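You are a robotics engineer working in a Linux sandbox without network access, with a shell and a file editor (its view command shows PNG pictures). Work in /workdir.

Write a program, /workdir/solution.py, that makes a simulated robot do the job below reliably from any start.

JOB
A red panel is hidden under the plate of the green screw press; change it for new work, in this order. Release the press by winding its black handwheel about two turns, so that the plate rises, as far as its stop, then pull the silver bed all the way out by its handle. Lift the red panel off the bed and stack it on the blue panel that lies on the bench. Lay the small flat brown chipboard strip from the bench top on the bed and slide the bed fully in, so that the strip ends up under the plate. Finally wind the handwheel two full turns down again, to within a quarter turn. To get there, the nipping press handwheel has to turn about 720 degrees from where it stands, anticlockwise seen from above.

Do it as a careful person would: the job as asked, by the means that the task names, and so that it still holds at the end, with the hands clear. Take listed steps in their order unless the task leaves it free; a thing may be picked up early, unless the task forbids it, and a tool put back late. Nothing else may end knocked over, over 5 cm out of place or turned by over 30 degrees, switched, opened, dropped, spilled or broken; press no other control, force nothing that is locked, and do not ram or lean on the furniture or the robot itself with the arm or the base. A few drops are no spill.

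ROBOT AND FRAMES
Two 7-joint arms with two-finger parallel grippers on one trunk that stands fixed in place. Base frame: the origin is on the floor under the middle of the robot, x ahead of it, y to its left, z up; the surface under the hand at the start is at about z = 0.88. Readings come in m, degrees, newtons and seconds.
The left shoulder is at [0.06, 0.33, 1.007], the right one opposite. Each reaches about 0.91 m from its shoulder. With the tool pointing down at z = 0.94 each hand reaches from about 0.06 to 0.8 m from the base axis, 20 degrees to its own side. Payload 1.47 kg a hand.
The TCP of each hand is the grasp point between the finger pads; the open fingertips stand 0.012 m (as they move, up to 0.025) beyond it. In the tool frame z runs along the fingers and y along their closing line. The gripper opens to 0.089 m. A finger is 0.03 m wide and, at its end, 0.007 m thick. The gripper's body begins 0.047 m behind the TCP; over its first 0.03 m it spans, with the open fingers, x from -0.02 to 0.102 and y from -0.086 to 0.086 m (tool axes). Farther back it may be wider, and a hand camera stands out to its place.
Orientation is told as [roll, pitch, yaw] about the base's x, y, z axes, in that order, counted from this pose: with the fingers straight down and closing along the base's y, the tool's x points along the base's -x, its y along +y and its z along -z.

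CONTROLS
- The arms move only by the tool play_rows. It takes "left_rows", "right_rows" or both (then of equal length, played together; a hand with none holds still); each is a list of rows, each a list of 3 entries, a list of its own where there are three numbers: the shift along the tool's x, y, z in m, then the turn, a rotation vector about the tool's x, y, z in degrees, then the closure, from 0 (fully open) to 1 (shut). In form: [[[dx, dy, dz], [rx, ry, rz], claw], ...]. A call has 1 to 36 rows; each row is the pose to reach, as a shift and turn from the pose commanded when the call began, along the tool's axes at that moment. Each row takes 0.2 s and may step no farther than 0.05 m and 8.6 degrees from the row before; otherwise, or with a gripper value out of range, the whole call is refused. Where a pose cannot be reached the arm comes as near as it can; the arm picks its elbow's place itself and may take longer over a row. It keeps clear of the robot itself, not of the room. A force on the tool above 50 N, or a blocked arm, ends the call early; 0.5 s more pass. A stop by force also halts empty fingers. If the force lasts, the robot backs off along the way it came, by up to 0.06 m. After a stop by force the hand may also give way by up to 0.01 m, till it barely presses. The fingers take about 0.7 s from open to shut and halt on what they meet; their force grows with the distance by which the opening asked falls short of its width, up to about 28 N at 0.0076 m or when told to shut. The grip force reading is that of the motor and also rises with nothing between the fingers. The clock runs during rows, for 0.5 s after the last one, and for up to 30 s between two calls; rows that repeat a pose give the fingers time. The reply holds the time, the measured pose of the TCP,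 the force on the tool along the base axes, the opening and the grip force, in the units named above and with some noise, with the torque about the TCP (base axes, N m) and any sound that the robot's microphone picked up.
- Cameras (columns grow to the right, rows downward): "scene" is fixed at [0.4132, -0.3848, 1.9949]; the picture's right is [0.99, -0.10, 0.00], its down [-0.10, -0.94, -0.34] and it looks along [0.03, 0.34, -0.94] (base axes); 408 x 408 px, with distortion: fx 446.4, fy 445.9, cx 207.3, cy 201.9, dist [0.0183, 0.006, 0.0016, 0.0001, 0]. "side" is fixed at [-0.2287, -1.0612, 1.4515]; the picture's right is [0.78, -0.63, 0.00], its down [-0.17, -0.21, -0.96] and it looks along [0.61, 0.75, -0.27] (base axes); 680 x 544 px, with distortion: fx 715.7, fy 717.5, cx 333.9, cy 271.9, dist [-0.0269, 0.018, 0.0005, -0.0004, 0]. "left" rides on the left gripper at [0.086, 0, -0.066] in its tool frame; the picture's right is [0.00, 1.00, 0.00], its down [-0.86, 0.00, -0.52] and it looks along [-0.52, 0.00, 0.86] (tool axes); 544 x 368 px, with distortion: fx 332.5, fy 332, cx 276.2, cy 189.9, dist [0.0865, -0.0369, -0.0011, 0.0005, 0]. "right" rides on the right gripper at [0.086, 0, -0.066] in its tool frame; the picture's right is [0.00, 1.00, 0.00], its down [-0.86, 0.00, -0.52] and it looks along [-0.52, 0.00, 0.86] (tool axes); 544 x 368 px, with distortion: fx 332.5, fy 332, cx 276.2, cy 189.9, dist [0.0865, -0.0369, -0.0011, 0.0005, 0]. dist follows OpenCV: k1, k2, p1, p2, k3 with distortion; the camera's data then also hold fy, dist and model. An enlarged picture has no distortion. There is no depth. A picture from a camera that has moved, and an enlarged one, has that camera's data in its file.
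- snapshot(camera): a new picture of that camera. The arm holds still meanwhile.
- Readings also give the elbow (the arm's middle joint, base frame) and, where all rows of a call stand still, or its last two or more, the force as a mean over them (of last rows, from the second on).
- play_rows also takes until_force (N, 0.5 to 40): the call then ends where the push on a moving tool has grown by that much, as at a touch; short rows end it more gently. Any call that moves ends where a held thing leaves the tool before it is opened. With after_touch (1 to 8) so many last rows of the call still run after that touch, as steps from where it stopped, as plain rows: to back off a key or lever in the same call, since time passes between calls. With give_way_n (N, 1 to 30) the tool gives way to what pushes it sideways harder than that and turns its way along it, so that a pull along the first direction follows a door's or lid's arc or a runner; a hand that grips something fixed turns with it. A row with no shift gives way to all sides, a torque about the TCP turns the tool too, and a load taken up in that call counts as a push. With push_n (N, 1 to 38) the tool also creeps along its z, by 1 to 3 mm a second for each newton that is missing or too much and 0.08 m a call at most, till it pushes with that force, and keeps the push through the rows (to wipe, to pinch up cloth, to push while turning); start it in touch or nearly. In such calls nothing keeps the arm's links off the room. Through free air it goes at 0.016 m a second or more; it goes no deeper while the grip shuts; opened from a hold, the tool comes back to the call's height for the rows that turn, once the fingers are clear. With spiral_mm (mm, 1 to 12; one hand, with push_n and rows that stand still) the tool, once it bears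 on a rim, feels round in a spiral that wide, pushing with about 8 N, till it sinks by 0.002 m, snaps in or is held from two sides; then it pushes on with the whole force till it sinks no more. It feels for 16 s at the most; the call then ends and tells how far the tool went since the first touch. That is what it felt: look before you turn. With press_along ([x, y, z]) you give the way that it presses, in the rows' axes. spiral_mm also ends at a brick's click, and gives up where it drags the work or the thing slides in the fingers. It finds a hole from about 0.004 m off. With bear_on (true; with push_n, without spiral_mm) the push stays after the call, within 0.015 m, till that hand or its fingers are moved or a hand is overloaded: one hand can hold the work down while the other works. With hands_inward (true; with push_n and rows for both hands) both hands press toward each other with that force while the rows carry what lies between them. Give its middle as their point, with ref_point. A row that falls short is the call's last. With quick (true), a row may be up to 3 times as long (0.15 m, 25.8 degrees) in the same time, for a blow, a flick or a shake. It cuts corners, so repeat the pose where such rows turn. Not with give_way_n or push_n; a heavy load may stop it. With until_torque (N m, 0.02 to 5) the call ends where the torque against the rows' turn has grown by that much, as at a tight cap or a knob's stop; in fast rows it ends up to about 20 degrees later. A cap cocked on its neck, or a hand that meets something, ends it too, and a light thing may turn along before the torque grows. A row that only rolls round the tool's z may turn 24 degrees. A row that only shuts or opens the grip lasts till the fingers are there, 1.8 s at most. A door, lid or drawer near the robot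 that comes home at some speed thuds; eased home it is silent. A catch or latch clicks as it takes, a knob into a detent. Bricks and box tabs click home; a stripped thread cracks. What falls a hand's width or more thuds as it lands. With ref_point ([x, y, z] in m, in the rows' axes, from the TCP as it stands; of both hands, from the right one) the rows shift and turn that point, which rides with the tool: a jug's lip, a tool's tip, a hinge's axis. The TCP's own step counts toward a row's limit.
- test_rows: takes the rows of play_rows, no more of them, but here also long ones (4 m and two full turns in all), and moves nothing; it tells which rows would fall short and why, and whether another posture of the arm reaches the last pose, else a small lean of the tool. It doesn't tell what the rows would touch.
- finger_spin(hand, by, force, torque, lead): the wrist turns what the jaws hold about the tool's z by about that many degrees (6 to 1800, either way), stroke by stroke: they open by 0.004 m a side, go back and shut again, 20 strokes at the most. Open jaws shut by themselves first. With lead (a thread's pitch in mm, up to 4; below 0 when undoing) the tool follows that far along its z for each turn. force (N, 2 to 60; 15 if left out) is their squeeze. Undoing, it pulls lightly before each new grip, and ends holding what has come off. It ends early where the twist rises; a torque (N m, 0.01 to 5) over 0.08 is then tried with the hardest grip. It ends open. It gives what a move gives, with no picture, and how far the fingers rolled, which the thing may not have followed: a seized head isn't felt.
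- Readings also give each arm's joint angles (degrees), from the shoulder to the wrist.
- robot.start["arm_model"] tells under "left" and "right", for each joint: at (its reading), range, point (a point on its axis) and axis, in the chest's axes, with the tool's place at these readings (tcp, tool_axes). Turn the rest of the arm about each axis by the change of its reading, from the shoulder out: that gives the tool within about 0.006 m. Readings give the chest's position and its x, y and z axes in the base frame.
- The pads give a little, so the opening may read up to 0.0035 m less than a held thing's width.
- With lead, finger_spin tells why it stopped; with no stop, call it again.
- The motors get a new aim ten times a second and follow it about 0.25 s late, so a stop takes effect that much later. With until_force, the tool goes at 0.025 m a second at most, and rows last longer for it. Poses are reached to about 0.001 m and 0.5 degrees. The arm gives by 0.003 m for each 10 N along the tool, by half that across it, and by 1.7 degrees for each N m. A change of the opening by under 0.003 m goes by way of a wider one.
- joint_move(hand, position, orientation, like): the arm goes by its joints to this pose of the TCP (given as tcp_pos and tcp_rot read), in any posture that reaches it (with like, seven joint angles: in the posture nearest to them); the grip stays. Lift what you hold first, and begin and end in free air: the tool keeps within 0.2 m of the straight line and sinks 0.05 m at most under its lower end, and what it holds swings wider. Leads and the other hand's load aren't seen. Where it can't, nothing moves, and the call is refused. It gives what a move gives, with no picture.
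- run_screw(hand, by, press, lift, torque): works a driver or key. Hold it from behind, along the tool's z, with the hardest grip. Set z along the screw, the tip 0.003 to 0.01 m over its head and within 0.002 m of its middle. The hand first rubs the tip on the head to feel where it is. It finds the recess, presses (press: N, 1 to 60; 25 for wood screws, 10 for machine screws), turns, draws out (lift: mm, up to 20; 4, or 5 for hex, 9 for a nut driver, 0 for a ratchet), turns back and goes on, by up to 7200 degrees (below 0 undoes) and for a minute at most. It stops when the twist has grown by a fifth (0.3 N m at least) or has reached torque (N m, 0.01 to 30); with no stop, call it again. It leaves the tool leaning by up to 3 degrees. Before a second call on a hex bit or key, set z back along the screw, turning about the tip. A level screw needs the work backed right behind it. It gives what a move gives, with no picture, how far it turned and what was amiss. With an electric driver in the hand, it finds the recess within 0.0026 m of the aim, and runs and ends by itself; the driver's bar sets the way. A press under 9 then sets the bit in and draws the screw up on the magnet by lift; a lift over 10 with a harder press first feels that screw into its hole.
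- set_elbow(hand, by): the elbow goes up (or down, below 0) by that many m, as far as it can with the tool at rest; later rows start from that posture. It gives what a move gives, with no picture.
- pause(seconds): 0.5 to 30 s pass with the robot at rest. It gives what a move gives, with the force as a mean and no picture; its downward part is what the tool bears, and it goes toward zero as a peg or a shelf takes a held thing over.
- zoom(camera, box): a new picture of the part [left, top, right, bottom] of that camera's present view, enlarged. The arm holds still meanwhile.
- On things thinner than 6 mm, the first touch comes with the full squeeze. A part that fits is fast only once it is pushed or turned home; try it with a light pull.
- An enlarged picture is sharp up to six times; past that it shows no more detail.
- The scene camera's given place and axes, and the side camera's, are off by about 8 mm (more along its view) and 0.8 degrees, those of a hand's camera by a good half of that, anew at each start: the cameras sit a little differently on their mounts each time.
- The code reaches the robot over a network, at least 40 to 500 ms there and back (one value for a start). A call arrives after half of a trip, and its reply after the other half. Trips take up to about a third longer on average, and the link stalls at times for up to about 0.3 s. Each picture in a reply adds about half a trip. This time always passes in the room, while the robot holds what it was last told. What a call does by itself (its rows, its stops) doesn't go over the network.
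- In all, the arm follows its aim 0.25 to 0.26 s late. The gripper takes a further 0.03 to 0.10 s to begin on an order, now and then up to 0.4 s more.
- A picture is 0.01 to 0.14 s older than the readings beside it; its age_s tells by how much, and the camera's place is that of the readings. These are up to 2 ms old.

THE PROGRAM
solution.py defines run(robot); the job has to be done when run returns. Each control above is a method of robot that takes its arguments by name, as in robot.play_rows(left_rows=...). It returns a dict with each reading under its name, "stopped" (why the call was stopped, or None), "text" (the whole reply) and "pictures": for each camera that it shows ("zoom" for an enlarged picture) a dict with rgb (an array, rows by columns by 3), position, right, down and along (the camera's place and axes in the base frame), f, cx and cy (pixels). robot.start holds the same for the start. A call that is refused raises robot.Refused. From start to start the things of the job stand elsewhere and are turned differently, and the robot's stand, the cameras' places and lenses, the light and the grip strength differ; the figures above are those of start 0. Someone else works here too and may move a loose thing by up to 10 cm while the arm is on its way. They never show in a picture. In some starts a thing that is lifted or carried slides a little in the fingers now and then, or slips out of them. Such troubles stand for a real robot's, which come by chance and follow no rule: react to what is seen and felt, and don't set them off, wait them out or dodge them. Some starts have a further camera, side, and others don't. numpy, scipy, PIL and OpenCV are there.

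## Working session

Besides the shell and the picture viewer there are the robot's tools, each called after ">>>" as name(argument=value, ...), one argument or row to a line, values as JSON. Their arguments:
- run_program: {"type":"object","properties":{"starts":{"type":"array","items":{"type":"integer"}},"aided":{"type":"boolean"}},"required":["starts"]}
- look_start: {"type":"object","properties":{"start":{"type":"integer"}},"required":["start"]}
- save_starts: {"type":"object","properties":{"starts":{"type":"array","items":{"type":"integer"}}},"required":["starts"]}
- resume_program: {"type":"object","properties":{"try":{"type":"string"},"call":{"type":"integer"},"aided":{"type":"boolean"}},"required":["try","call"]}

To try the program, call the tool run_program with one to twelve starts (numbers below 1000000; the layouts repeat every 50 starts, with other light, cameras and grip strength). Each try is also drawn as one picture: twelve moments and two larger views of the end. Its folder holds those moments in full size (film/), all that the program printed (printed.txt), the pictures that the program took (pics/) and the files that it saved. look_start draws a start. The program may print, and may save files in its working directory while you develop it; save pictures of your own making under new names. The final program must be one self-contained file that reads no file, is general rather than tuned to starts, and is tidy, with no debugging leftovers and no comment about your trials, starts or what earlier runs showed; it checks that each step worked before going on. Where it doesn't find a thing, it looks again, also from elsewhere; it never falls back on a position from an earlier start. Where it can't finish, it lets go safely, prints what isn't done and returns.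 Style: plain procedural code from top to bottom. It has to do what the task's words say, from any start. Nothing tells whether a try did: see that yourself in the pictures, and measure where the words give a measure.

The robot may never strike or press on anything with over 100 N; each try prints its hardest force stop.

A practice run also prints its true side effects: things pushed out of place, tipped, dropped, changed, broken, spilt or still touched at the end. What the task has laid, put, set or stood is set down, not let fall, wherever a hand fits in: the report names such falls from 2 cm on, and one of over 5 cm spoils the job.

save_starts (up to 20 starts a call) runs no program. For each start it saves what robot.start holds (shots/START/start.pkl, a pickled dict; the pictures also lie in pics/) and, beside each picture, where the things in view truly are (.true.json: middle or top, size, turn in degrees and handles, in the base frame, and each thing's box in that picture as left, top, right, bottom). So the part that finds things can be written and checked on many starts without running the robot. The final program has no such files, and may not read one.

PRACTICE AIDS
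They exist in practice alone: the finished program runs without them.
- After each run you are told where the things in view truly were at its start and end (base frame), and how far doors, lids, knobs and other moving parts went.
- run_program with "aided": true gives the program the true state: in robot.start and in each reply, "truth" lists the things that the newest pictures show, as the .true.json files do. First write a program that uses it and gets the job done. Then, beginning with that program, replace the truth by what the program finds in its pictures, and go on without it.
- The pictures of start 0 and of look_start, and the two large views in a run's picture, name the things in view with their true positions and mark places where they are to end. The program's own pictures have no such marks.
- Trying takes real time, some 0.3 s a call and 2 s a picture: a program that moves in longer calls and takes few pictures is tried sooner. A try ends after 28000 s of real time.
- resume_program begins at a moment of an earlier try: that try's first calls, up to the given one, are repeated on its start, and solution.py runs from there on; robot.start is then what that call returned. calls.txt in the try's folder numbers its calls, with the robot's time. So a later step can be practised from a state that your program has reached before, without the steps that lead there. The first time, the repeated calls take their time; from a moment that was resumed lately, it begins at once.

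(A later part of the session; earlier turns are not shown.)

```bash
cd /workdir; cat > tab.py <<'E'
import json,glob,pickle,numpy as np
for s in range(50):
    fs=glob.glob(f'shots/{s}/pics/*.true.json')
    if not fs: continue
    T={}
    for f in fs:
        for t in json.load(open(f))['things']:
            n=t['name']
            if 'panel' in n: n='red' if t['centre'][2]>0.91 and False else n+str(t['centre'])
            T[n]=t
    d=pickle.load(open(f'shots/{s}/start.pkl','rb'))
    print('==',s,list(d['pictures']),d['left_tcp_pos'],d['right_tcp_pos'],d['chest position'])
    for n,t in T.items():
        print('   ',t['name'][:22],{k:v for k,v in t.items() if k not in('name','box','moves','tilt','foot_top_z')})
E
python3 tab.py | cut -c1-230 | head -200
```

```text
== 0 ['scene', 'right', 'left', 'side'] [0.3022, 0.1062, 1.3019] [0.2936, -0.1281, 1.3019] [0.0, 0.0, 1.0068]
    nipping press handwhee {'centre': [0.783, 0.02, 1.146], 'handles': [[0.695, 0.019, 1.192]], 'axis': [0.0, 0.0, -1.0], 'pivot': [0.795, 0.02, 1.142], 'now': 719.6, 'shut_open': [0.0, 1080.0]}
    nipping press bed {'centre': [0.757, 0.02, 0.917], 'handles': [[0.605, 0.02, 0.922]], 'axis': [-1.0, 0.0, 0.0], 'now': 0.0, 'shut_open': [0.0, 0.15]}
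    paper-faced lid panel {'centre': [0.795, 0.02, 0.927], 'size': [0.16, 0.11, 0.01], 'yaw': -90.0}
    paper-faced lid panel {'centre': [0.372, -0.268, 0.885], 'size': [0.16, 0.11, 0.01], 'yaw': -29.0}
    chipboard offcut {'centre': [0.561, 0.107, 0.882], 'size': [0.03, 0.07, 0.004], 'yaw': 32.0}
== 1 ['scene', 'right', 'left', 'side'] [0.2826, 0.1513, 1.3019] [0.2984, -0.1159, 1.3019] [-0.0001, 0.0, 1.0069]
    nipping press handwhee {'centre': [0.733, 0.02, 1.146], 'handles': [[0.645, 0.019, 1.192]], 'axis': [0.0, 0.0, -1.0], 'pivot': [0.745, 0.02, 1.142], 'now': 719.6, 'shut_open': [0.0, 1080.0]}
    nipping press bed {'centre': [0.707, 0.02, 0.917], 'handles': [[0.555, 0.02, 0.922]], 'axis': [-1.0, 0.0, 0.0], 'now': 0.0, 'shut_open': [0.0, 0.15]}
    paper-faced lid panel {'centre': [0.411, -0.272, 0.885], 'size': [0.16, 0.11, 0.01], 'yaw': -123.0}
    chipboard offcut {'centre': [0.471, 0.141, 0.882], 'size': [0.03, 0.07, 0.004], 'yaw': -169.0}
== 2 ['scene', 'right', 'left', 'side'] [0.2946, 0.1259, 1.3312] [0.2803, -0.1551, 1.302] [0.0001, -0.0001, 1.0069]
    nipping press handwhee {'centre': [0.783, 0.02, 1.146], 'handles': [[0.695, 0.019, 1.192]], 'axis': [0.0, 0.0, -1.0], 'pivot': [0.795, 0.02, 1.142], 'now': 719.6, 'shut_open': [0.0, 1080.0]}
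    nipping press bed {'centre': [0.757, 0.02, 0.917], 'handles': [[0.605, 0.02, 0.922]], 'axis': [-1.0, 0.0, 0.0], 'now': 0.0, 'shut_open': [0.0, 0.15]}
    paper-faced lid panel {'centre': [0.795, 0.02, 0.927], 'size': [0.16, 0.11, 0.01], 'yaw': -90.0}
    paper-faced lid panel {'centre': [0.505, -0.296, 0.885], 'size': [0.16, 0.11, 0.01], 'yaw': 177.0}
    chipboard offcut {'centre': [0.457, 0.036, 0.882], 'size': [0.03, 0.07, 0.004], 'yaw': 54.0}
== 3 ['scene', 'right', 'left', 'side'] [0.2771, 0.1611, 1.3021] [0.2974, -0.1189, 1.3018] [0.0001, 0.0, 1.007]
    nipping press handwhee {'centre': [0.733, 0.02, 1.146], 'handles': [[0.645, 0.019, 1.192]], 'axis': [0.0, 0.0, -1.0], 'pivot': [0.745, 0.02, 1.142], 'now': 719.6, 'shut_open': [0.0, 1080.0]}
    nipping press bed {'centre': [0.707, 0.02, 0.917], 'handles': [[0.555, 0.02, 0.922]], 'axis': [-1.0, 0.0, 0.0], 'now': 0.0, 'shut_open': [0.0, 0.15]}
    paper-faced lid panel {'centre': [0.745, 0.02, 0.927], 'size': [0.16, 0.11, 0.01], 'yaw': -90.0}
    paper-faced lid panel {'centre': [0.49, -0.169, 0.885], 'size': [0.16, 0.11, 0.01], 'yaw': 115.0}
    chipboard offcut {'centre': [0.286, 0.221, 0.882], 'size': [0.03, 0.07, 0.004], 'yaw': -86.0}
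== 4 ['scene', 'right', 'left', 'side'] [0.2642, 0.1814, 1.3344] [0.3141, -0.0631, 1.3015] [0.0001, 0.0001, 1.0071]
    nipping press handwhee {'centre': [0.733, 0.07, 1.146], 'handles': [[0.645, 0.069, 1.192]], 'axis': [0.0, 0.0, -1.0], 'pivot': [0.745, 0.07, 1.142], 'now': 719.6, 'shut_open': [0.0, 1080.0]}
    nipping press bed {'centre': [0.707, 0.07, 0.917], 'handles': [[0.555, 0.07, 0.922]], 'axis': [-1.0, 0.0, 0.0], 'now': 0.0, 'shut_open': [0.0, 0.15]}
    paper-faced lid panel {'centre': [0.745, 0.07, 0.927], 'size': [0.16, 0.11, 0.01], 'yaw': -90.0}
    paper-faced lid panel {'centre': [0.367, -0.096, 0.885], 'size': [0.16, 0.11, 0.01], 'yaw': 49.0}
    chipboard offcut {'centre': [0.317, 0.244, 0.882], 'size': [0.03, 0.07, 0.004], 'yaw': 7.0}
== 5 ['scene', 'right', 'left', 'side'] [0.2664, 0.1782, 1.3021] [0.3081, -0.0883, 1.302] [-0.0, -0.0001, 1.007]
    nipping press handwhee {'centre': [0.783, 0.02, 1.146], 'handles': [[0.695, 0.019, 1.192]], 'axis': [0.0, 0.0, -1.0], 'pivot': [0.795, 0.02, 1.142], 'now': 719.6, 'shut_open': [0.0, 1080.0]}
    nipping press bed {'centre': [0.757, 0.02, 0.917], 'handles': [[0.605, 0.02, 0.922]], 'axis': [-1.0, 0.0, 0.0], 'now': 0.0, 'shut_open': [0.0, 0.15]}
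    paper-faced lid panel {'centre': [0.795, 0.02, 0.927], 'size': [0.16, 0.11, 0.01], 'yaw': -90.0}
    paper-faced lid panel {'centre': [0.447, -0.107, 0.885], 'size': [0.16, 0.11, 0.01], 'yaw': 166.0}
    chipboard offcut {'centre': [0.396, 0.455, 0.882], 'size': [0.03, 0.07, 0.004], 'yaw': 49.0}
== 6 ['scene', 'right', 'left', 'side'] [0.2975, 0.1189, 1.302] [0.2944, -0.1263, 1.3021] [-0.0002, -0.0001, 1.0071]
    nipping press handwhee {'centre': [0.733, -0.03, 1.146], 'handles': [[0.645, -0.031, 1.192]], 'axis': [0.0, 0.0, -1.0], 'pivot': [0.745, -0.03, 1.142], 'now': 719.6, 'shut_open': [0.0, 1080.0]}
    nipping press bed {'centre': [0.707, -0.03, 0.917], 'handles': [[0.555, -0.03, 0.922]], 'axis': [-1.0, 0.0, 0.0], 'now': 0.0, 'shut_open': [0.0, 0.15]}
    paper-faced lid panel {'centre': [0.745, -0.03, 0.927], 'size': [0.16, 0.11, 0.01], 'yaw': -90.0}
    paper-faced lid panel {'centre': [0.307, -0.093, 0.885], 'size': [0.16, 0.11, 0.01], 'yaw': 108.0}
    chipboard offcut {'centre': [0.368, 0.095, 0.882], 'size': [0.03, 0.07, 0.004], 'yaw': -145.0}
== 7 ['scene', 'right', 'left', 'side'] [0.2977, 0.1187, 1.302] [0.3042, -0.1006, 1.3019] [0.0001, 0.0001, 1.0069]
    nipping press handwhee {'centre': [0.783, -0.03, 1.146], 'handles': [[0.695, -0.031, 1.192]], 'axis': [0.0, 0.0, -1.0], 'pivot': [0.795, -0.03, 1.142], 'now': 719.6, 'shut_open': [0.0, 1080.0]}
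    nipping press bed {'centre': [0.757, -0.03, 0.917], 'handles': [[0.605, -0.03, 0.922]], 'axis': [-1.0, 0.0, 0.0], 'now': 0.0, 'shut_open': [0.0, 0.15]}
    paper-faced lid panel {'centre': [0.795, -0.03, 0.927], 'size': [0.16, 0.11, 0.01], 'yaw': -90.0}
    paper-faced lid panel {'centre': [0.412, -0.04, 0.885], 'size': [0.16, 0.11, 0.01], 'yaw': 89.0}
    chipboard offcut {'centre': [0.404, 0.135, 0.882], 'size': [0.03, 0.07, 0.004], 'yaw': -25.0}
== 8 ['scene', 'right', 'left', 'side'] [0.2829, 0.5209, 1.302] [0.2947, -0.1254, 1.3016] [0.0, -0.0, 1.007]
    nipping press handwhee {'centre': [0.733, 0.02, 1.146], 'handles': [[0.645, 0.019, 1.192]], 'axis': [0.0, 0.0, -1.0], 'pivot': [0.745, 0.02, 1.142], 'now': 719.6, 'shut_open': [0.0, 1080.0]}
    nipping press bed {'centre': [0.707, 0.02, 0.917], 'handles': [[0.555, 0.02, 0.922]], 'axis': [-1.0, 0.0, 0.0], 'now': 0.0, 'shut_open': [0.0, 0.15]}
    paper-faced lid panel {'centre': [0.407, -0.358, 0.885], 'size': [0.16, 0.11, 0.01], 'yaw': 136.0}
    chipboard offcut {'centre': [0.567, 0.075, 0.882], 'size': [0.03, 0.07, 0.004], 'yaw': 24.0}
    nipping press bed plat {'top': [0.745, 0.02, 0.922], 'size': [0.18, 0.136], 'yaw': -90.0}
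    foil press dial {'centre': [0.678, 0.462, 1.108], 'handles': [[0.676, 0.462, 1.108]], 'axis': [1.0, 0.0, 0.0], 'pivot': [0.69, 0.462, 1.108], 'now': -60.0, 'shut_open': [-60.0, 60.0]}
== 9 ['scene', 'right', 'left', 'side'] [0.2488, 0.2018, 1.3017] [0.3113, -0.4823, 1.3016] [0.0001, -0.0001, 1.007]
    nipping press handwhee {'centre': [0.783, 0.07, 1.146], 'handles': [[0.695, 0.069, 1.192]], 'axis': [0.0, 0.0, -1.0], 'pivot': [0.795, 0.07, 1.142], 'now': 719.6, 'shut_open': [0.0, 1080.0]}
    nipping press bed {'centre': [0.757, 0.07, 0.917], 'handles': [[0.605, 0.07, 0.922]], 'axis': [-1.0, 0.0, 0.0], 'now': 0.0, 'shut_open': [0.0, 0.15]}
    paper-faced lid panel {'centre': [0.795, 0.07, 0.927], 'size': [0.16, 0.11, 0.01], 'yaw': -90.0}
    paper-faced lid panel {'centre': [0.371, 0.107, 0.885], 'size': [0.16, 0.11, 0.01], 'yaw': 136.0}
    chipboard offcut {'centre': [0.428, 0.332, 0.882], 'size': [0.03, 0.07, 0.004], 'yaw': 68.0}
== 10 ['scene', 'right', 'left', 'side'] [0.3048, 0.0994, 1.3022] [0.2507, -0.1998, 1.3018] [0.0, 0.0001, 1.0071]
    nipping press handwhee {'centre': [0.782, -0.13, 1.146], 'handles': [[0.695, -0.131, 1.192]], 'axis': [0.0, 0.0, -1.0], 'pivot': [0.795, -0.13, 1.142], 'now': 719.6, 'shut_open': [0.0, 1080.0]}
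    nipping press bed {'centre': [0.757, -0.13, 0.917], 'handles': [[0.605, -0.13, 0.922]], 'axis': [-1.0, 0.0, 0.0], 'now': 0.0, 'shut_open': [0.0, 0.15]}
    paper-faced lid panel {'centre': [0.795, -0.13, 0.927], 'size': [0.16, 0.11, 0.01], 'yaw': -90.0}
    paper-faced lid panel {'centre': [0.53, -0.326, 0.885], 'size': [0.16, 0.11, 0.01], 'yaw': -144.0}
    chipboard offcut {'centre': [0.349, 0.221, 0.882], 'size': [0.03, 0.07, 0.004], 'yaw': -123.0}
    nipping press bed plat {'top': [0.795, -0.13, 0.922], 'size': [0.18, 0.136], 'yaw': -90.0}
== 11 ['scene', 'right', 'left', 'side'] [0.3017, 0.1073, 1.3021] [0.2988, -0.1151, 1.3322] [0.0001, 0.0, 1.0069]
    nipping press handwhee {'centre': [0.783, 0.02, 1.146], 'handles': [[0.695, 0.019, 1.192]], 'axis': [0.0, 0.0, -1.0], 'pivot': [0.795, 0.02, 1.142], 'now': 719.6, 'shut_open': [0.0, 1080.0]}
    nipping press bed {'centre': [0.757, 0.02, 0.917], 'handles': [[0.605, 0.02, 0.922]], 'axis': [-1.0, 0.0, 0.0], 'now': 0.0, 'shut_open': [0.0, 0.15]}
    paper-faced lid panel {'centre': [0.795, 0.02, 0.927], 'size': [0.16, 0.11, 0.01], 'yaw': -90.0}
    paper-faced lid panel {'centre': [0.535, -0.241, 0.885], 'size': [0.16, 0.11, 0.01], 'yaw': -90.0}
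    chipboard offcut {'centre': [0.456, 0.075, 0.882], 'size': [0.03, 0.07, 0.004], 'yaw': 25.0}
== 12 ['scene', 'right', 'left', 'side'] [0.3052, 0.0973, 1.3021] [0.2852, -0.1457, 1.3019] [-0.0001, 0.0002, 1.0072]
    nipping press handwhee {'centre': [0.733, -0.03, 1.146], 'handles': [[0.645, -0.031, 1.192]], 'axis': [0.0, 0.0, -1.0], 'pivot': [0.745, -0.03, 1.142], 'now': 719.6, 'shut_open': [0.0, 1080.0]}
    nipping press bed {'centre': [0.707, -0.03, 0.917], 'handles': [[0.555, -0.03, 0.922]], 'axis': [-1.0, 0.0, 0.0], 'now': 0.0, 'shut_open': [0.0, 0.15]}
    paper-faced lid panel {'centre': [0.745, -0.03, 0.927], 'size': [0.16, 0.11, 0.01], 'yaw': -90.0}
    paper-faced lid panel {'centre': [0.318, -0.435, 0.885], 'size': [0.16, 0.11, 0.01], 'yaw': 1.0}
    chipboard offcut {'centre': [0.433, 0.28, 0.882], 'size': [0.03, 0.07, 0.004], 'yaw': -68.0}
== 13 ['scene', 'right', 'left', 'side'] [0.288, 0.1403, 1.3018] [0.31, -0.0801, 1.3017] [0.0001, 0.0, 1.0069]
    nipping press handwhee {'centre': [0.783, 0.02, 1.146], 'handles': [[0.695, 0.019, 1.192]], 'axis': [0.0, 0.0, -1.0], 'pivot': [0.795, 0.02, 1.142], 'now': 719.6, 'shut_open': [0.0, 1080.0]}
    nipping press bed {'centre': [0.757, 0.02, 0.917], 'handles': [[0.605, 0.02, 0.922]], 'axis': [-1.0, 0.0, 0.0], 'now': 0.0, 'shut_open': [0.0, 0.15]}
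    paper-faced lid panel {'centre': [0.795, 0.02, 0.927], 'size': [0.16, 0.11, 0.01], 'yaw': -90.0}
    paper-faced lid panel {'centre': [0.509, 0.046, 0.885], 'size': [0.16, 0.11, 0.01], 'yaw': 75.0}
    chipboard offcut {'centre': [0.404, 0.377, 0.882], 'size': [0.03, 0.07, 0.004], 'yaw': -136.0}
== 14 ['scene', 'right', 'left', 'side'] [0.2738, 0.1662, 1.302] [0.2983, -0.1174, 1.3022] [-0.0001, -0.0, 1.0071]
    nipping press handwhee {'centre': [0.733, 0.07, 1.146], 'handles': [[0.645, 0.069, 1.192]], 'axis': [0.0, 0.0, -1.0], 'pivot': [0.745, 0.07, 1.142], 'now': 719.6, 'shut_open': [0.0, 1080.0]}
    nipping press bed {'centre': [0.707, 0.07, 0.917], 'handles': [[0.555, 0.07, 0.922]], 'axis': [-1.0, 0.0, 0.0], 'now': 0.0, 'shut_open': [0.0, 0.15]}
    paper-faced lid panel {'centre': [0.745, 0.07, 0.927], 'size': [0.16, 0.11, 0.01], 'yaw': -90.0}
    paper-faced lid panel {'centre': [0.35, -0.24, 0.885], 'size': [0.16, 0.11, 0.01], 'yaw': -64.0}
    chipboard offcut {'centre': [0.44, 0.292, 0.882], 'size': [0.03, 0.07, 0.004], 'yaw': -148.0}
== 15 ['scene', 'right', 'left', 'side'] [0.275, 0.1644, 1.3237] [0.2947, -0.5065, 1.3017] [-0.0001, 0.0001, 1.0069]
    nipping press handwhee {'centre': [0.733, 0.02, 1.146], 'handles': [[0.645, 0.019, 1.192]], 'axis': [0.0, 0.0, -1.0], 'pivot': [0.745, 0.02, 1.142], 'now': 719.6, 'shut_open': [0.0, 1080.0]}
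    nipping press bed {'centre': [0.707, 0.02, 0.917], 'handles': [[0.555, 0.02, 0.922]], 'axis': [-1.0, 0.0, 0.0], 'now': 0.0, 'shut_open': [0.0, 0.15]}
    paper-faced lid panel {'centre': [0.364, 0.078, 0.885], 'size': [0.16, 0.11, 0.01], 'yaw': 8.0}
    chipboard offcut {'centre': [0.39, 0.179, 0.882], 'size': [0.03, 0.07, 0.004], 'yaw': 88.0}
    nipping press bed plat {'top': [0.745, 0.02, 0.922], 'size': [0.18, 0.136], 'yaw': -90.0}
== 16 ['scene', 'right', 'left', 'side'] [0.2744, 0.165, 1.3311] [0.2986, -0.1152, 1.3218] [0.0001, -0.0, 1.0071]
    nipping press handwhee {'centre': [0.733, 0.02, 1.146], 'handles': [[0.645, 0.019, 1.192]], 'axis': [0.0, 0.0, -1.0], 'pivot': [0.745, 0.02, 1.142], 'now': 719.6, 'shut_open': [0.0, 1080.0]}
    nipping press bed {'centre': [0.707, 0.02, 0.917], 'handles': [[0.555, 0.02, 0.922]], 'axis': [-1.0, 0.0, 0.0], 'now': 0.0, 'shut_open': [0.0, 0.15]}
    paper-faced lid panel {'centre': [0.745, 0.02, 0.927], 'size': [0.16, 0.11, 0.01], 'yaw': -90.0}
    paper-faced lid panel {'centre': [0.494, 0.041, 0.885], 'size': [0.16, 0.11, 0.01], 'yaw': -103.0}
    chipboard offcut {'centre': [0.42, 0.219, 0.882], 'size': [0.03, 0.07, 0.004], 'yaw': 70.0}
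== 17 ['scene', 'right', 'left', 'side'] [0.2818, 0.1527, 1.3021] [0.2878, -0.1412, 1.302] [0.0, 0.0001, 1.0071]
    nipping press handwhee {'centre': [0.733, -0.03, 1.146], 'handles': [[0.645, -0.031, 1.192]], 'axis': [0.0, 0.0, -1.0], 'pivot': [0.745, -0.03, 1.142], 'now': 719.6, 'shut_open': [0.0, 1080.0]}
    nipping press bed {'centre': [0.707, -0.03, 0.917], 'handles': [[0.555, -0.03, 0.922]], 'axis': [-1.0, 0.0, 0.0], 'now': 0.0, 'shut_open': [0.0, 0.15]}
    paper-faced lid panel {'centre': [0.402, -0.089, 0.885], 'size': [0.16, 0.11, 0.01], 'yaw': -172.0}
    chipboard offcut {'centre': [0.357, 0.219, 0.882], 'size': [0.03, 0.07, 0.004], 'yaw': -92.0}
== 18 ['scene', 'right', 'left', 'side'] [0.2581, 0.19, 1.3018] [0.3126, -0.07, 1.3018] [0.0001, -0.0, 1.0069]
    nipping press handwhee {'centre': [0.783, 0.07, 1.146], 'handles': [[0.695, 0.069, 1.192]], 'axis': [0.0, 0.0, -1.0], 'pivot': [0.795, 0.07, 1.142], 'now': 719.6, 'shut_open': [0.0, 1080.0]}
    nipping press bed {'centre': [0.757, 0.07, 0.917], 'handles': [[0.605, 0.07, 0.922]], 'axis': [-1.0, 0.0, 0.0], 'now': 0.0, 'shut_open': [0.0, 0.15]}
    paper-faced lid panel {'centre': [0.795, 0.07, 0.927], 'size': [0.16, 0.11, 0.01], 'yaw': -90.0}
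    paper-faced lid panel {'centre': [0.488, 0.047, 0.885], 'size': [0.16, 0.11, 0.01], 'yaw': 176.0}
    chipboard offcut {'centre': [0.426, 0.408, 0.882], 'size': [0.03, 0.07, 0.004], 'yaw': 10.0}
== 19 ['scene', 'right', 'left', 'side'] [0.2932, 0.129, 1.3018] [0.2903, -0.1353, 1.3343] [0.0, -0.0002, 1.007]
    nipping press handwhee {'centre': [0.733, -0.03, 1.146], 'handles': [[0.645, -0.031, 1.192]], 'axis': [0.0, 0.0, -1.0], 'pivot': [0.745, -0.03, 1.142], 'now': 719.6, 'shut_open': [0.0, 1080.0]}
    nipping press bed {'centre': [0.707, -0.03, 0.917], 'handles': [[0.555, -0.03, 0.922]], 'axis': [-1.0, 0.0, 0.0], 'now': 0.0, 'shut_open': [0.0, 0.15]}
    paper-faced lid panel {'centre': [0.745, -0.03, 0.927], 'size': [0.16, 0.11, 0.01], 'yaw': -90.0}
    paper-faced lid panel {'centre': [0.335, -0.088, 0.885], 'size': [0.16, 0.11, 0.01], 'yaw': -163.0}
    chipboard offcut {'centre': [0.569, 0.207, 0.882], 'size': [0.03, 0.07, 0.004], 'yaw': 18.0}
== 20 ['scene', 'right', 'left', 'side'] [0.2875, 0.1413, 1.3021] [0.2976, -0.1186, 1.3017] [-0.0001, -0.0, 1.007]
    nipping press handwhee {'centre': [0.733, 0.02, 1.146], 'handles': [[0.645, 0.019, 1.192]], 'axis': [0.0, 0.0, -1.0], 'pivot': [0.745, 0.02, 1.142], 'now': 719.6, 'shut_open': [0.0, 1080.0]}
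    nipping press bed {'centre': [0.707, 0.02, 0.917], 'handles': [[0.555, 0.02, 0.922]], 'axis': [-1.0, 0.0, 0.0], 'now': 0.0, 'shut_open': [0.0, 0.15]}
    paper-faced lid panel {'centre': [0.386, 0.051, 0.885], 'size': [0.16, 0.11, 0.01], 'yaw': -161.0}
    chipboard offcut {'centre': [0.334, 0.214, 0.882], 'size': [0.03, 0.07, 0.004], 'yaw': 162.0}
== 21 ['scene', 'right', 'left', 'side'] [0.3082, 0.0876, 1.3021] [0.2863, -0.1438, 1.331] [-0.0001, 0.0002, 1.007]
    nipping press handwhee {'centre': [0.783, 0.02, 1.146], 'handles': [[0.695, 0.019, 1.192]], 'axis': [0.0, 0.0, -1.0], 'pivot': [0.795, 0.02, 1.142], 'now': 719.6, 'shut_open': [0.0, 1080.0]}
    nipping press bed {'centre': [0.757, 0.02, 0.917], 'handles': [[0.605, 0.02, 0.922]], 'axis': [-1.0, 0.0, 0.0], 'now': 0.0, 'shut_open': [0.0, 0.15]}
    paper-faced lid panel {'centre': [0.384, -0.369, 0.885], 'size': [0.16, 0.11, 0.01], 'yaw': 155.0}
    chipboard offcut {'centre': [0.382, 0.153, 0.882], 'size': [0.03, 0.07, 0.004], 'yaw': -46.0}
== 22 ['scene', 'right', 'left', 'side'] [0.3013, 0.1084, 1.3021] [0.2731, -0.1678, 1.3021] [0.0, -0.0001, 1.0071]
    nipping press handwhee {'centre': [0.733, -0.03, 1.146], 'handles': [[0.645, -0.031, 1.192]], 'axis': [0.0, 0.0, -1.0], 'pivot': [0.745, -0.03, 1.142], 'now': 719.6, 'shut_open': [0.0, 1080.0]}
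    nipping press bed {'centre': [0.707, -0.03, 0.917], 'handles': [[0.555, -0.03, 0.922]], 'axis': [-1.0, 0.0, 0.0], 'now': 0.0, 'shut_open': [0.0, 0.15]}
    paper-faced lid panel {'centre': [0.745, -0.03, 0.927], 'size': [0.16, 0.11, 0.01], 'yaw': -90.0}
    paper-faced lid panel {'centre': [0.495, -0.194, 0.885], 'size': [0.16, 0.11, 0.01], 'yaw': 154.0}
    chipboard offcut {'centre': [0.36, 0.053, 0.882], 'size': [0.03, 0.07, 0.004], 'yaw': -180.0}
== 23 ['scene', 'right', 'left', 'side'] [0.3018, 0.1074, 1.3021] [0.2844, -0.1477, 1.3018] [0.0002, 0.0001, 1.0071]
    nipping press handwhee {'centre': [0.733, -0.03, 1.146], 'handles': [[0.645, -0.031, 1.192]], 'axis': [0.0, 0.0, -1.0], 'pivot': [0.745, -0.03, 1.142], 'now': 719.6, 'shut_open': [0.0, 1080.0]}
    nipping press bed {'centre': [0.707, -0.03, 0.917], 'handles': [[0.555, -0.03, 0.922]], 'axis': [-1.0, 0.0, 0.0], 'now': 0.0, 'shut_open': [0.0, 0.15]}
    paper-faced lid panel {'centre': [0.745, -0.03, 0.927], 'size': [0.16, 0.11, 0.01], 'yaw': -90.0}
    paper-faced lid panel {'centre': [0.36, -0.315, 0.885], 'size': [0.16, 0.11, 0.01], 'yaw': 146.0}
    chipboard offcut {'centre': [0.336, 0.096, 0.882], 'size': [0.03, 0.07, 0.004], 'yaw': 71.0}
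== 24 ['scene', 'right', 'left', 'side'] [0.3046, 0.0992, 1.302] [0.2781, -0.159, 1.302] [0.0001, 0.0001, 1.0072]
    nipping press handwhee {'centre': [0.783, -0.03, 1.146], 'handles': [[0.695, -0.031, 1.192]], 'axis': [0.0, 0.0, -1.0], 'pivot': [0.795, -0.03, 1.142], 'now': 719.6, 'shut_open': [0.0, 1080.0]}
    nipping press bed {'centre': [0.757, -0.03, 0.917], 'handles': [[0.605, -0.03, 0.922]], 'axis': [-1.0, 0.0, 0.0], 'now': 0.0, 'shut_open': [0.0, 0.15]}
    paper-faced lid panel {'centre': [0.795, -0.03, 0.927], 'size': [0.16, 0.11, 0.01], 'yaw': -90.0}
    paper-faced lid panel {'centre': [0.464, -0.245, 0.885], 'size': [0.16, 0.11, 0.01], 'yaw': -113.0}
    chipboard offcut {'centre': [0.392, 0.218, 0.882], 'size': [0.03, 0.07, 0.004], 'yaw': -42.0}
== 25 ['scene', 'right', 'left', 'side'] [0.2923, 0.1315, 1.3021] [0.2936, -0.1286, 1.3021] [-0.0, 0.0, 1.007]
    nipping press handwhee {'centre': [0.783, 0.02, 1.146], 'handles': [[0.695, 0.019, 1.192]], 'axis': [0.0, 0.0, -1.0], 'pivot': [0.795, 0.02, 1.142], 'now': 719.6, 'shut_open': [0.0, 1080.0]}
    nipping press bed {'centre': [0.757, 0.02, 0.917], 'handles': [[0.605, 0.02, 0.922]], 'axis': [-1.0, 0.0, 0.0], 'now': 0.0, 'shut_open': [0.0, 0.15]}
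    paper-faced lid panel {'centre': [0.795, 0.02, 0.927], 'size': [0.16, 0.11, 0.01], 'yaw': -90.0}
    paper-faced lid panel {'centre': [0.549, -0.171, 0.885], 'size': [0.16, 0.11, 0.01], 'yaw': -173.0}
    chipboard offcut {'centre': [0.564, 0.288, 0.882], 'size': [0.03, 0.07, 0.004], 'yaw': 67.0}
== 26 ['scene', 'right', 'left', 'side'] [0.2809, 0.1539, 1.3293] [0.304, -0.1009, 1.302] [-0.0001, 0.0001, 1.0069]
    nipping press handwhee {'centre': [0.733, 0.02, 1.146], 'handles': [[0.645, 0.019, 1.192]], 'axis': [0.0, 0.0, -1.0], 'pivot': [0.745, 0.02, 1.142], 'now': 719.6, 'shut_open': [0.0, 1080.0]}
    nipping press bed {'centre': [0.707, 0.02, 0.917], 'handles': [[0.555, 0.02, 0.922]], 'axis': [-1.0, 0.0, 0.0], 'now': 0.0, 'shut_open': [0.0, 0.15]}
    paper-faced lid panel {'centre': [0.476, 0.03, 0.885], 'size': [0.16, 0.11, 0.01], 'yaw': 161.0}
    chipboard offcut {'centre': [0.423, 0.383, 0.882], 'size': [0.03, 0.07, 0.004], 'yaw': -2.0}
== 27 ['scene', 'right', 'left', 'side'] [0.2817, 0.1525, 1.302] [0.2826, -0.5214, 1.3021] [-0.0, 0.0001, 1.007]
    nipping press handwhee {'centre': [0.733, -0.03, 1.146], 'handles': [[0.645, -0.031, 1.192]], 'axis': [0.0, 0.0, -1.0], 'pivot': [0.745, -0.03, 1.142], 'now': 719.6, 'shut_open': [0.0, 1080.0]}
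    nipping press bed {'centre': [0.707, -0.03, 0.917], 'handles': [[0.555, -0.03, 0.922]], 'axis': [-1.0, 0.0, 0.0], 'now': 0.0, 'shut_open': [0.0, 0.15]}
    paper-faced lid panel {'centre': [0.745, -0.03, 0.927], 'size': [0.16, 0.11, 0.01], 'yaw': -90.0}
    paper-faced lid panel {'centre': [0.508, -0.114, 0.885], 'size': [0.16, 0.11, 0.01], 'yaw': -87.0}
    chipboard offcut {'centre': [0.315, 0.387, 0.882], 'size': [0.03, 0.07, 0.004], 'yaw': -110.0}
    nipping press bed plat {'top': [0.745, -0.03, 0.922], 'size': [0.18, 0.136], 'yaw': -90.0}
== 28 ['scene', 'right', 'left', 'side'] [0.3019, 0.1074, 1.302] [0.3053, -0.097, 1.302] [0.0, -0.0001, 1.0072]
    nipping press handwhee {'centre': [0.733, -0.03, 1.146], 'handles': [[0.645, -0.031, 1.192]], 'axis': [0.0, 0.0, -1.0], 'pivot': [0.745, -0.03, 1.142], 'now': 719.6, 'shut_open': [0.0, 1080.0]}
    nipping press bed {'centre': [0.707, -0.03, 0.917], 'handles': [[0.555, -0.03, 0.922]], 'axis': [-1.0, 0.0, 0.0], 'now': 0.0, 'shut_open': [0.0, 0.15]}
    paper-faced lid panel {'centre': [0.333, -0.161, 0.885], 'size': [0.16, 0.11, 0.01], 'yaw': -114.0}
    chipboard offcut {'centre': [0.349, 0.369, 0.882], 'size': [0.03, 0.07, 0.004], 'yaw': -22.0}
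== 29 ['scene', 'right', 'left', 'side'] [0.3006, 0.1112, 1.3021] [0.3011, -0.1092, 1.3019] [0.0, 0.0001, 1.0071]
    nipping press handwhee {'centre': [0.733, -0.03, 1.146], 'handles': [[0.645, -0.031, 1.192]], 'axis': [0.0, 0.0, -1.0], 'pivot': [0.745, -0.03, 1.142], 'now': 719.6, 'shut_open': [0.0, 1080.0]}
    nipping press bed {'centre': [0.707, -0.03, 0.917], 'handles': [[0.555, -0.03, 0.922]], 'axis': [-1.0, 0.0, 0.0], 'now': 0.0, 'shut_open': [0.0, 0.15]}
    paper-faced lid panel {'centre': [0.352, -0.28, 0.885], 'size': [0.16, 0.11, 0.01], 'yaw': 77.0}
    chipboard offcut {'centre': [0.297, 0.347, 0.882], 'size': [0.03, 0.07, 0.004], 'yaw': 133.0}
```

```bash
cd /workdir; mkdir -p v; python3 -c "
from PIL import Image
for k in range(2):
    W=Image.new('RGB',(408*4,408*3))
    for i in range(12):
        W.paste(Image.open(f'shots/{k*12+i}/pics/000_scene.png').resize((408,408)),(408*(i%4),408*(i//4)))
    W.save(f'v/scenes{k}.png')
"
```

```text
(no output)
```

View /workdir/v/scenes0.png

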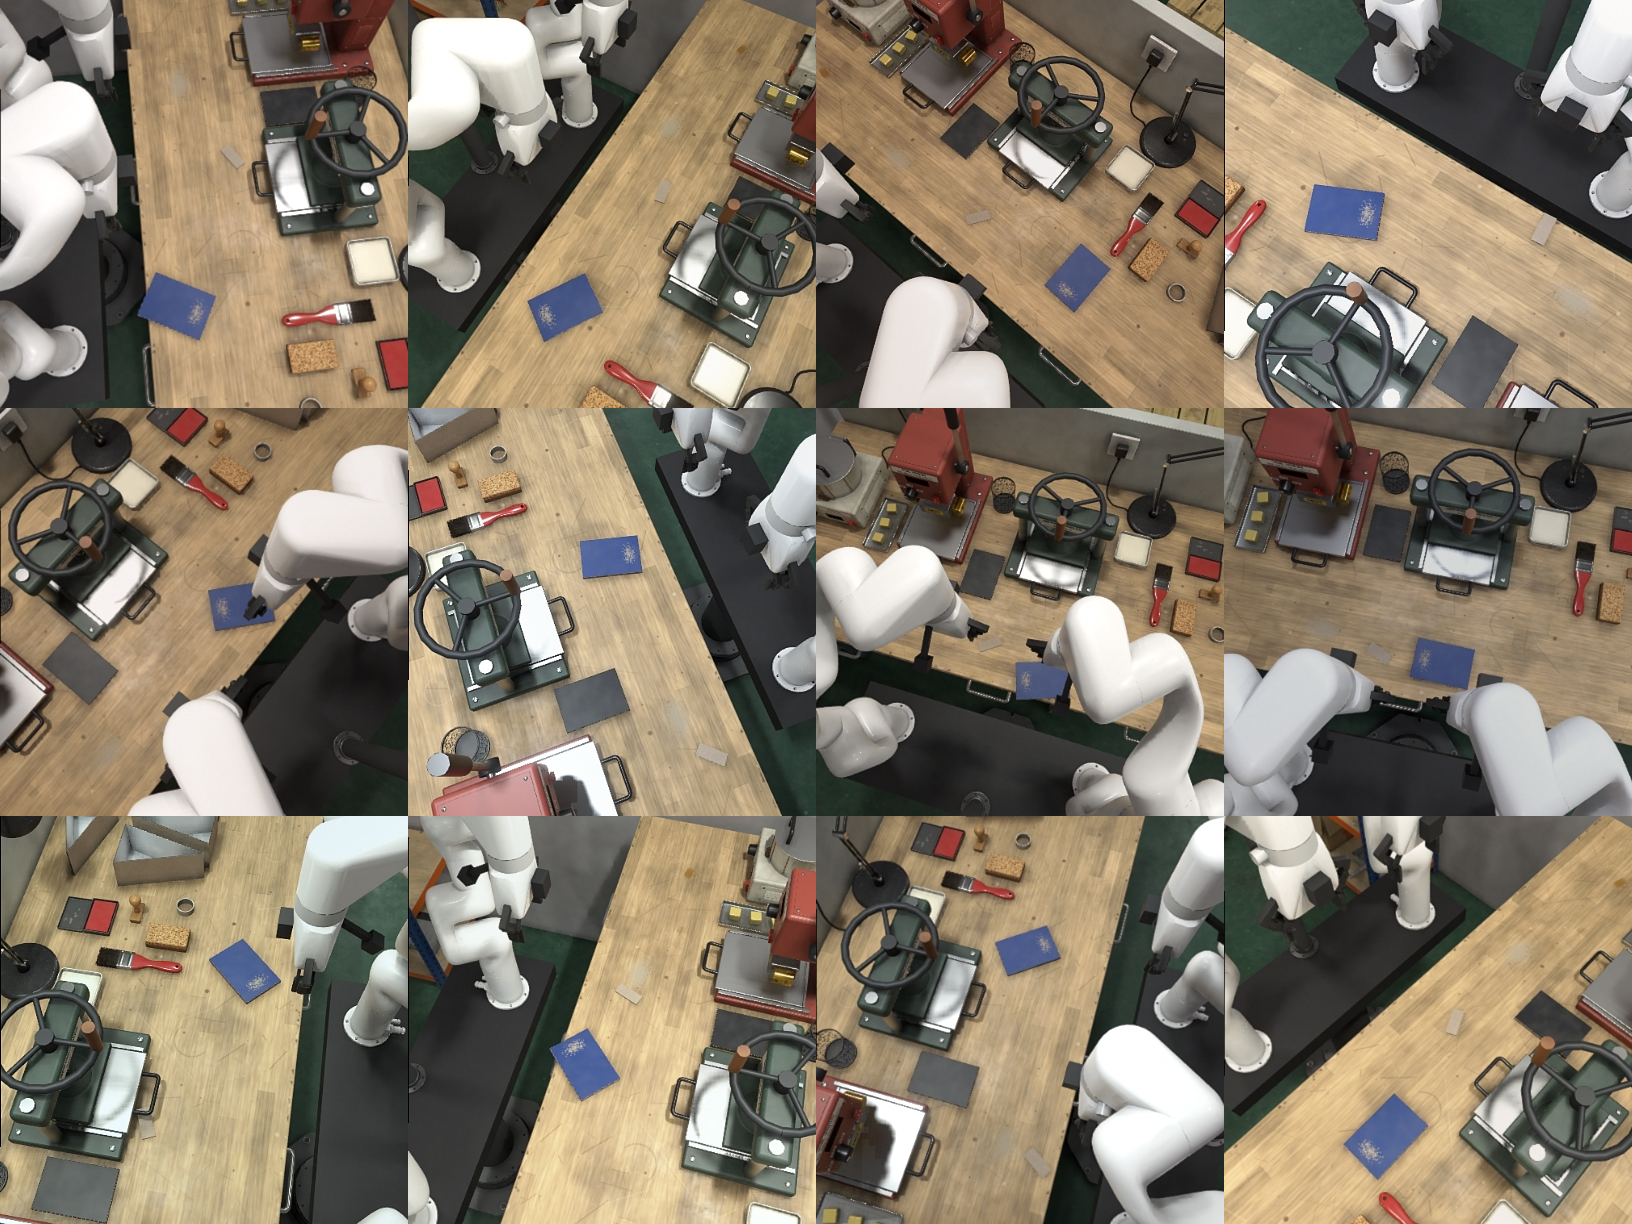

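```bash
cd /workdir; cat > solution.py <<'E'
import numpy as np
def run(robot):
    print([m for m in dir(robot) if not m.startswith('_')])
    r=robot.zoom(camera='side', box=[290,170,480,390])
    print(r['text'][:300], {k:(v.shape if k=='rgb' else v) for k,v in r['pictures']['zoom'].items()})
    r=robot.zoom(camera='side', box=[295,290,415,385])
    r=robot.zoom(camera='scene', box=[240,80,408,248])
    r=robot.zoom(camera='left', box=[140,215,320,368])
    r=robot.play_rows(left_rows=[[[0,0,0],[0,0,0],0]])
    print(r['text'], list(r['pictures']), list(r))
    r=robot.test_rows(left_rows=[[[-0.6,0,0],[0,0,0],0]])
    print(r)
E
```

```text
(no output)
```

>>> run_program(
  starts=[0],
  aided=true,
)

```text
start 0: the program ran to its end; ended at 2 s after 6 calls; force stops 0; side effects: none; picture: runs/003_start0/film.png
truly, at the start (base frame, m): nipping press handwheel middle [0.783, 0.02, 1.146], turned to 719.6 degrees (shut 0.0, open 1080.0); nipping press bed middle [0.757, 0.02, 0.917], slid to 0.0 (shut 0.0, open 0.15); paper-faced lid panel middle [0.795, 0.02, 0.927], turned -90.0 degrees; paper-faced lid panel middle [0.372, -0.268, 0.885], turned -29.0 degrees; chipboard offcut middle [0.561, 0.107, 0.882], turned 32.0 degrees
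truly, at the end (base frame, m): nipping press handwheel middle [0.783, 0.02, 1.146], turned to 719.6 degrees (shut 0.0, open 1080.0); nipping press bed middle [0.757, 0.02, 0.917], slid to 0.0 (shut 0.0, open 0.15); paper-faced lid panel middle [0.795, 0.02, 0.927], turned -90.0 degrees; paper-faced lid panel middle [0.372, -0.268, 0.885], turned -29.0 degrees; chipboard offcut middle [0.561, 0.107, 0.882], turned 32.0 degrees
truly, parts that move: nipping press handwheel turns from 0 (shut) to 1080 (open) degrees: 719.6 at the start, 719.6 to 719.6 on the way, 719.6 at the end; nipping press bed slides from 0 (shut) to 150 (open) mm: 0 at the start, 0 to 0 on the way, 0 at the end
22, 0.1063, 1.3019]
left_tcp_rot: [0.0, 0.0, 0.0]
left_wrist_force: [0.7, 0.4, -0.3]
left_mean force: [0.42, 0.29, 0.22]
left_wrist_torque: [0.0, 0.03, -0.02]
left_gripper_width: 0.0887
left_grasp_force: 0.0
left_joint angles: [36.7, -10.0, 4.6, 68.6, 0.9, 121.3, -138.2]
left_elbow: [0.0596, 0.3258, 1.3066]
right_tcp_pos: [0.2936, -0.128, 1.3019]
right_tcp_rot: [0.0, 0.0, 0.0]
right_wrist_force: [-0.4, -0.5, 0.3]
right_mean force: [-0.08, 0.17, -0.08]
right_wrist_torque: [0.01, 0.04, 0.01]
right_gripper_width: 0.0888
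right_grasp_force: 0.1
right_joint angles: [43.6, -13.8, -1.9, 72.4, -0.5, 121.4, -138.6]
right_elbow: [0.0468, -0.3459, 1.3059]
left joints allow a turn about the tool's z of: [40.0, -320.0]
chest position: [0.0, 0.0, 1.0068]
chest axes: [[1.0, 0.0, 0.0], [0.0, 1.0, 0.0], [0.0, 0.0, 1.0]] [] ['stopped', 'text', 'time', 'left_tcp_pos', 'left_tcp_rot', 'left_wrist_force', 'left_mean force', 'left_wrist_torque', 'left_gripper_width', 'left_grasp_force', 'left_joint angles', 'left_elbow', 'right_tcp_pos', 'right_tcp_rot', 'right_wrist_force', 'right_mean force', 'right_wrist_torque', 'right_gripper_width', 'right_grasp_force', 'right_joint angles', 'right_elbow', "left joints allow a turn about the tool's z of", 'chest position', 'chest axes', 'truth', 'pictures']
{'stopped': None, 'text': 'left hand would fall short: row 1 (row 1: the arm is stretched; short by 0.471 m and 0.0 degrees; no clear posture reaches the last pose from here)', 'left hand would fall short': 'row 1 (row 1: the arm is stretched; short by 0.471 m and 0.0 degrees; no clear posture reaches the last pose from here)', 'truth': [{'name': 'nipping press handwheel', 'centre': [0.783, 0.02, 1.146], 'handles': [[0.695, 0.019, 1.192]], 'moves': 'turns', 'axis': [0.0, 0.0, -1.0], 'pivot': [0.795, 0.02, 1.142], 'now': 719.6, 'shut_open': [0.0, 1080.0]}, {'name': 'nipping press bed', 'centre': [0.757, 0.02, 0.917], 'handles': [[0.605, 0.02, 0.922]], 'moves': 'slides', 'axis': [-1.0, 0.0, 0.0], 'now': 0.0, 'shut_open': [0.0, 0.15]}, {'name': 'paper-faced lid panel', 'centre': [0.795, 0.02, 0.927], 'size': [0.16, 0.11, 0.01], 'yaw': -90.0, 'tilt': 0, 'foot_top_z': [0.922, 0.932]}, {'name': 'paper-faced lid panel', 'centre': [0.372, -0.268, 0.885], 'size': [0.16, 0.11, 0.01], 'yaw': -29.0, 'tilt': 0, 'foot_top_z': [0.88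, 0.89]}, {'name': 'chipboard offcut', 'centre': [0.561, 0.107, 0.882], 'size': [0.03, 0.07, 0.004], 'yaw': 32.0, 'tilt': 0, 'foot_top_z': [0.88, 0.884]}], 'pictures': {}}
```

```bash
cd /workdir; ls runs/003_start0 runs/003_start0/pics; head -c 1200 runs/003_start0/printed.txt; python3 -c "
from PIL import Image
import glob
fs=sorted(glob.glob('runs/003_start0/pics/*zoom*.png'))
ims=[Image.open(f) for f in fs]; print([i.size for i in ims])
W=Image.new('RGB',(1400,1400))
for i,m in enumerate(ims):
    m.thumbnail((700,700)); W.paste(m,(700*(i%2),700*(i//2)))
W.save('v/a.png')
"
```

```text
runs/003_start0:
calls.txt
film
film.png
pics
printed.txt
solution.py

runs/003_start0/pics:
000_left.json
000_left.png
000_right.json
000_right.png
000_scene.json
000_scene.png
000_side.json
000_side.png
001_zoom.json
001_zoom.png
002_zoom.json
002_zoom.png
003_zoom.json
003_zoom.png
004_zoom.json
004_zoom.png
['Refused', 'start']
2.48 times; it has an f, cx and cy of its own {'position': array([-0.2287, -1.0612,  1.4515]), 'right': array([ 0.7774, -0.6291,  0.    ]), 'down': array([-0.1717, -0.2121, -0.962 ]), 'along': array([ 0.6052,  0.7479, -0.2729]), 'f': 1775.1, 'cx': 212.9, 'cy': 252.5, 'age_s': 0.045, 'rgb': (545, 680, 3)}
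time: 1.7
left_tcp_pos: [0.3022, 0.1063, 1.3019]
left_tcp_rot: [0.0, 0.0, 0.0]
left_wrist_force: [0.7, 0.4, -0.3]
left_mean force: [0.42, 0.29, 0.22]
left_wrist_torque: [0.0, 0.03, -0.02]
left_gripper_width: 0.0887
left_grasp_force: 0.0
left_joint angles: [36.7, -10.0, 4.6, 68.6, 0.9, 121.3, -138.2]
left_elbow: [0.0596, 0.3258, 1.3066]
right_tcp_pos: [0.2936, -0.128, 1.3019]
right_tcp_rot: [0.0, 0.0, 0.0]
right_wrist_force: [-0.4, -0.5, 0.3]
right_mean force: [-0.08, 0.17, -0.08]
right_wrist_torque: [0.01, 0.04, 0.01]
right_gripper_width: 0.0888
right_grasp_force: 0.1
right_joint angles: [43.6, -13.8, -1.9, 72.4, -0.5, 121.4, -138.6]
right_elbow: [0.0468, -0.3459, 1.3059]
left joints allow a turn about the tool's z of: [40.0, -320.0]
chest position: [0.0, 0.0, 1.0068]
chest axes: [[1.0, 0.0, 0.0], [0.0, 1.0, 0.0], [0.0, 0.0, 1.0]] [] ['stopped', 'text', 'time',[(680, 545), (680, 545), (408, 408), (544, 371)]
```

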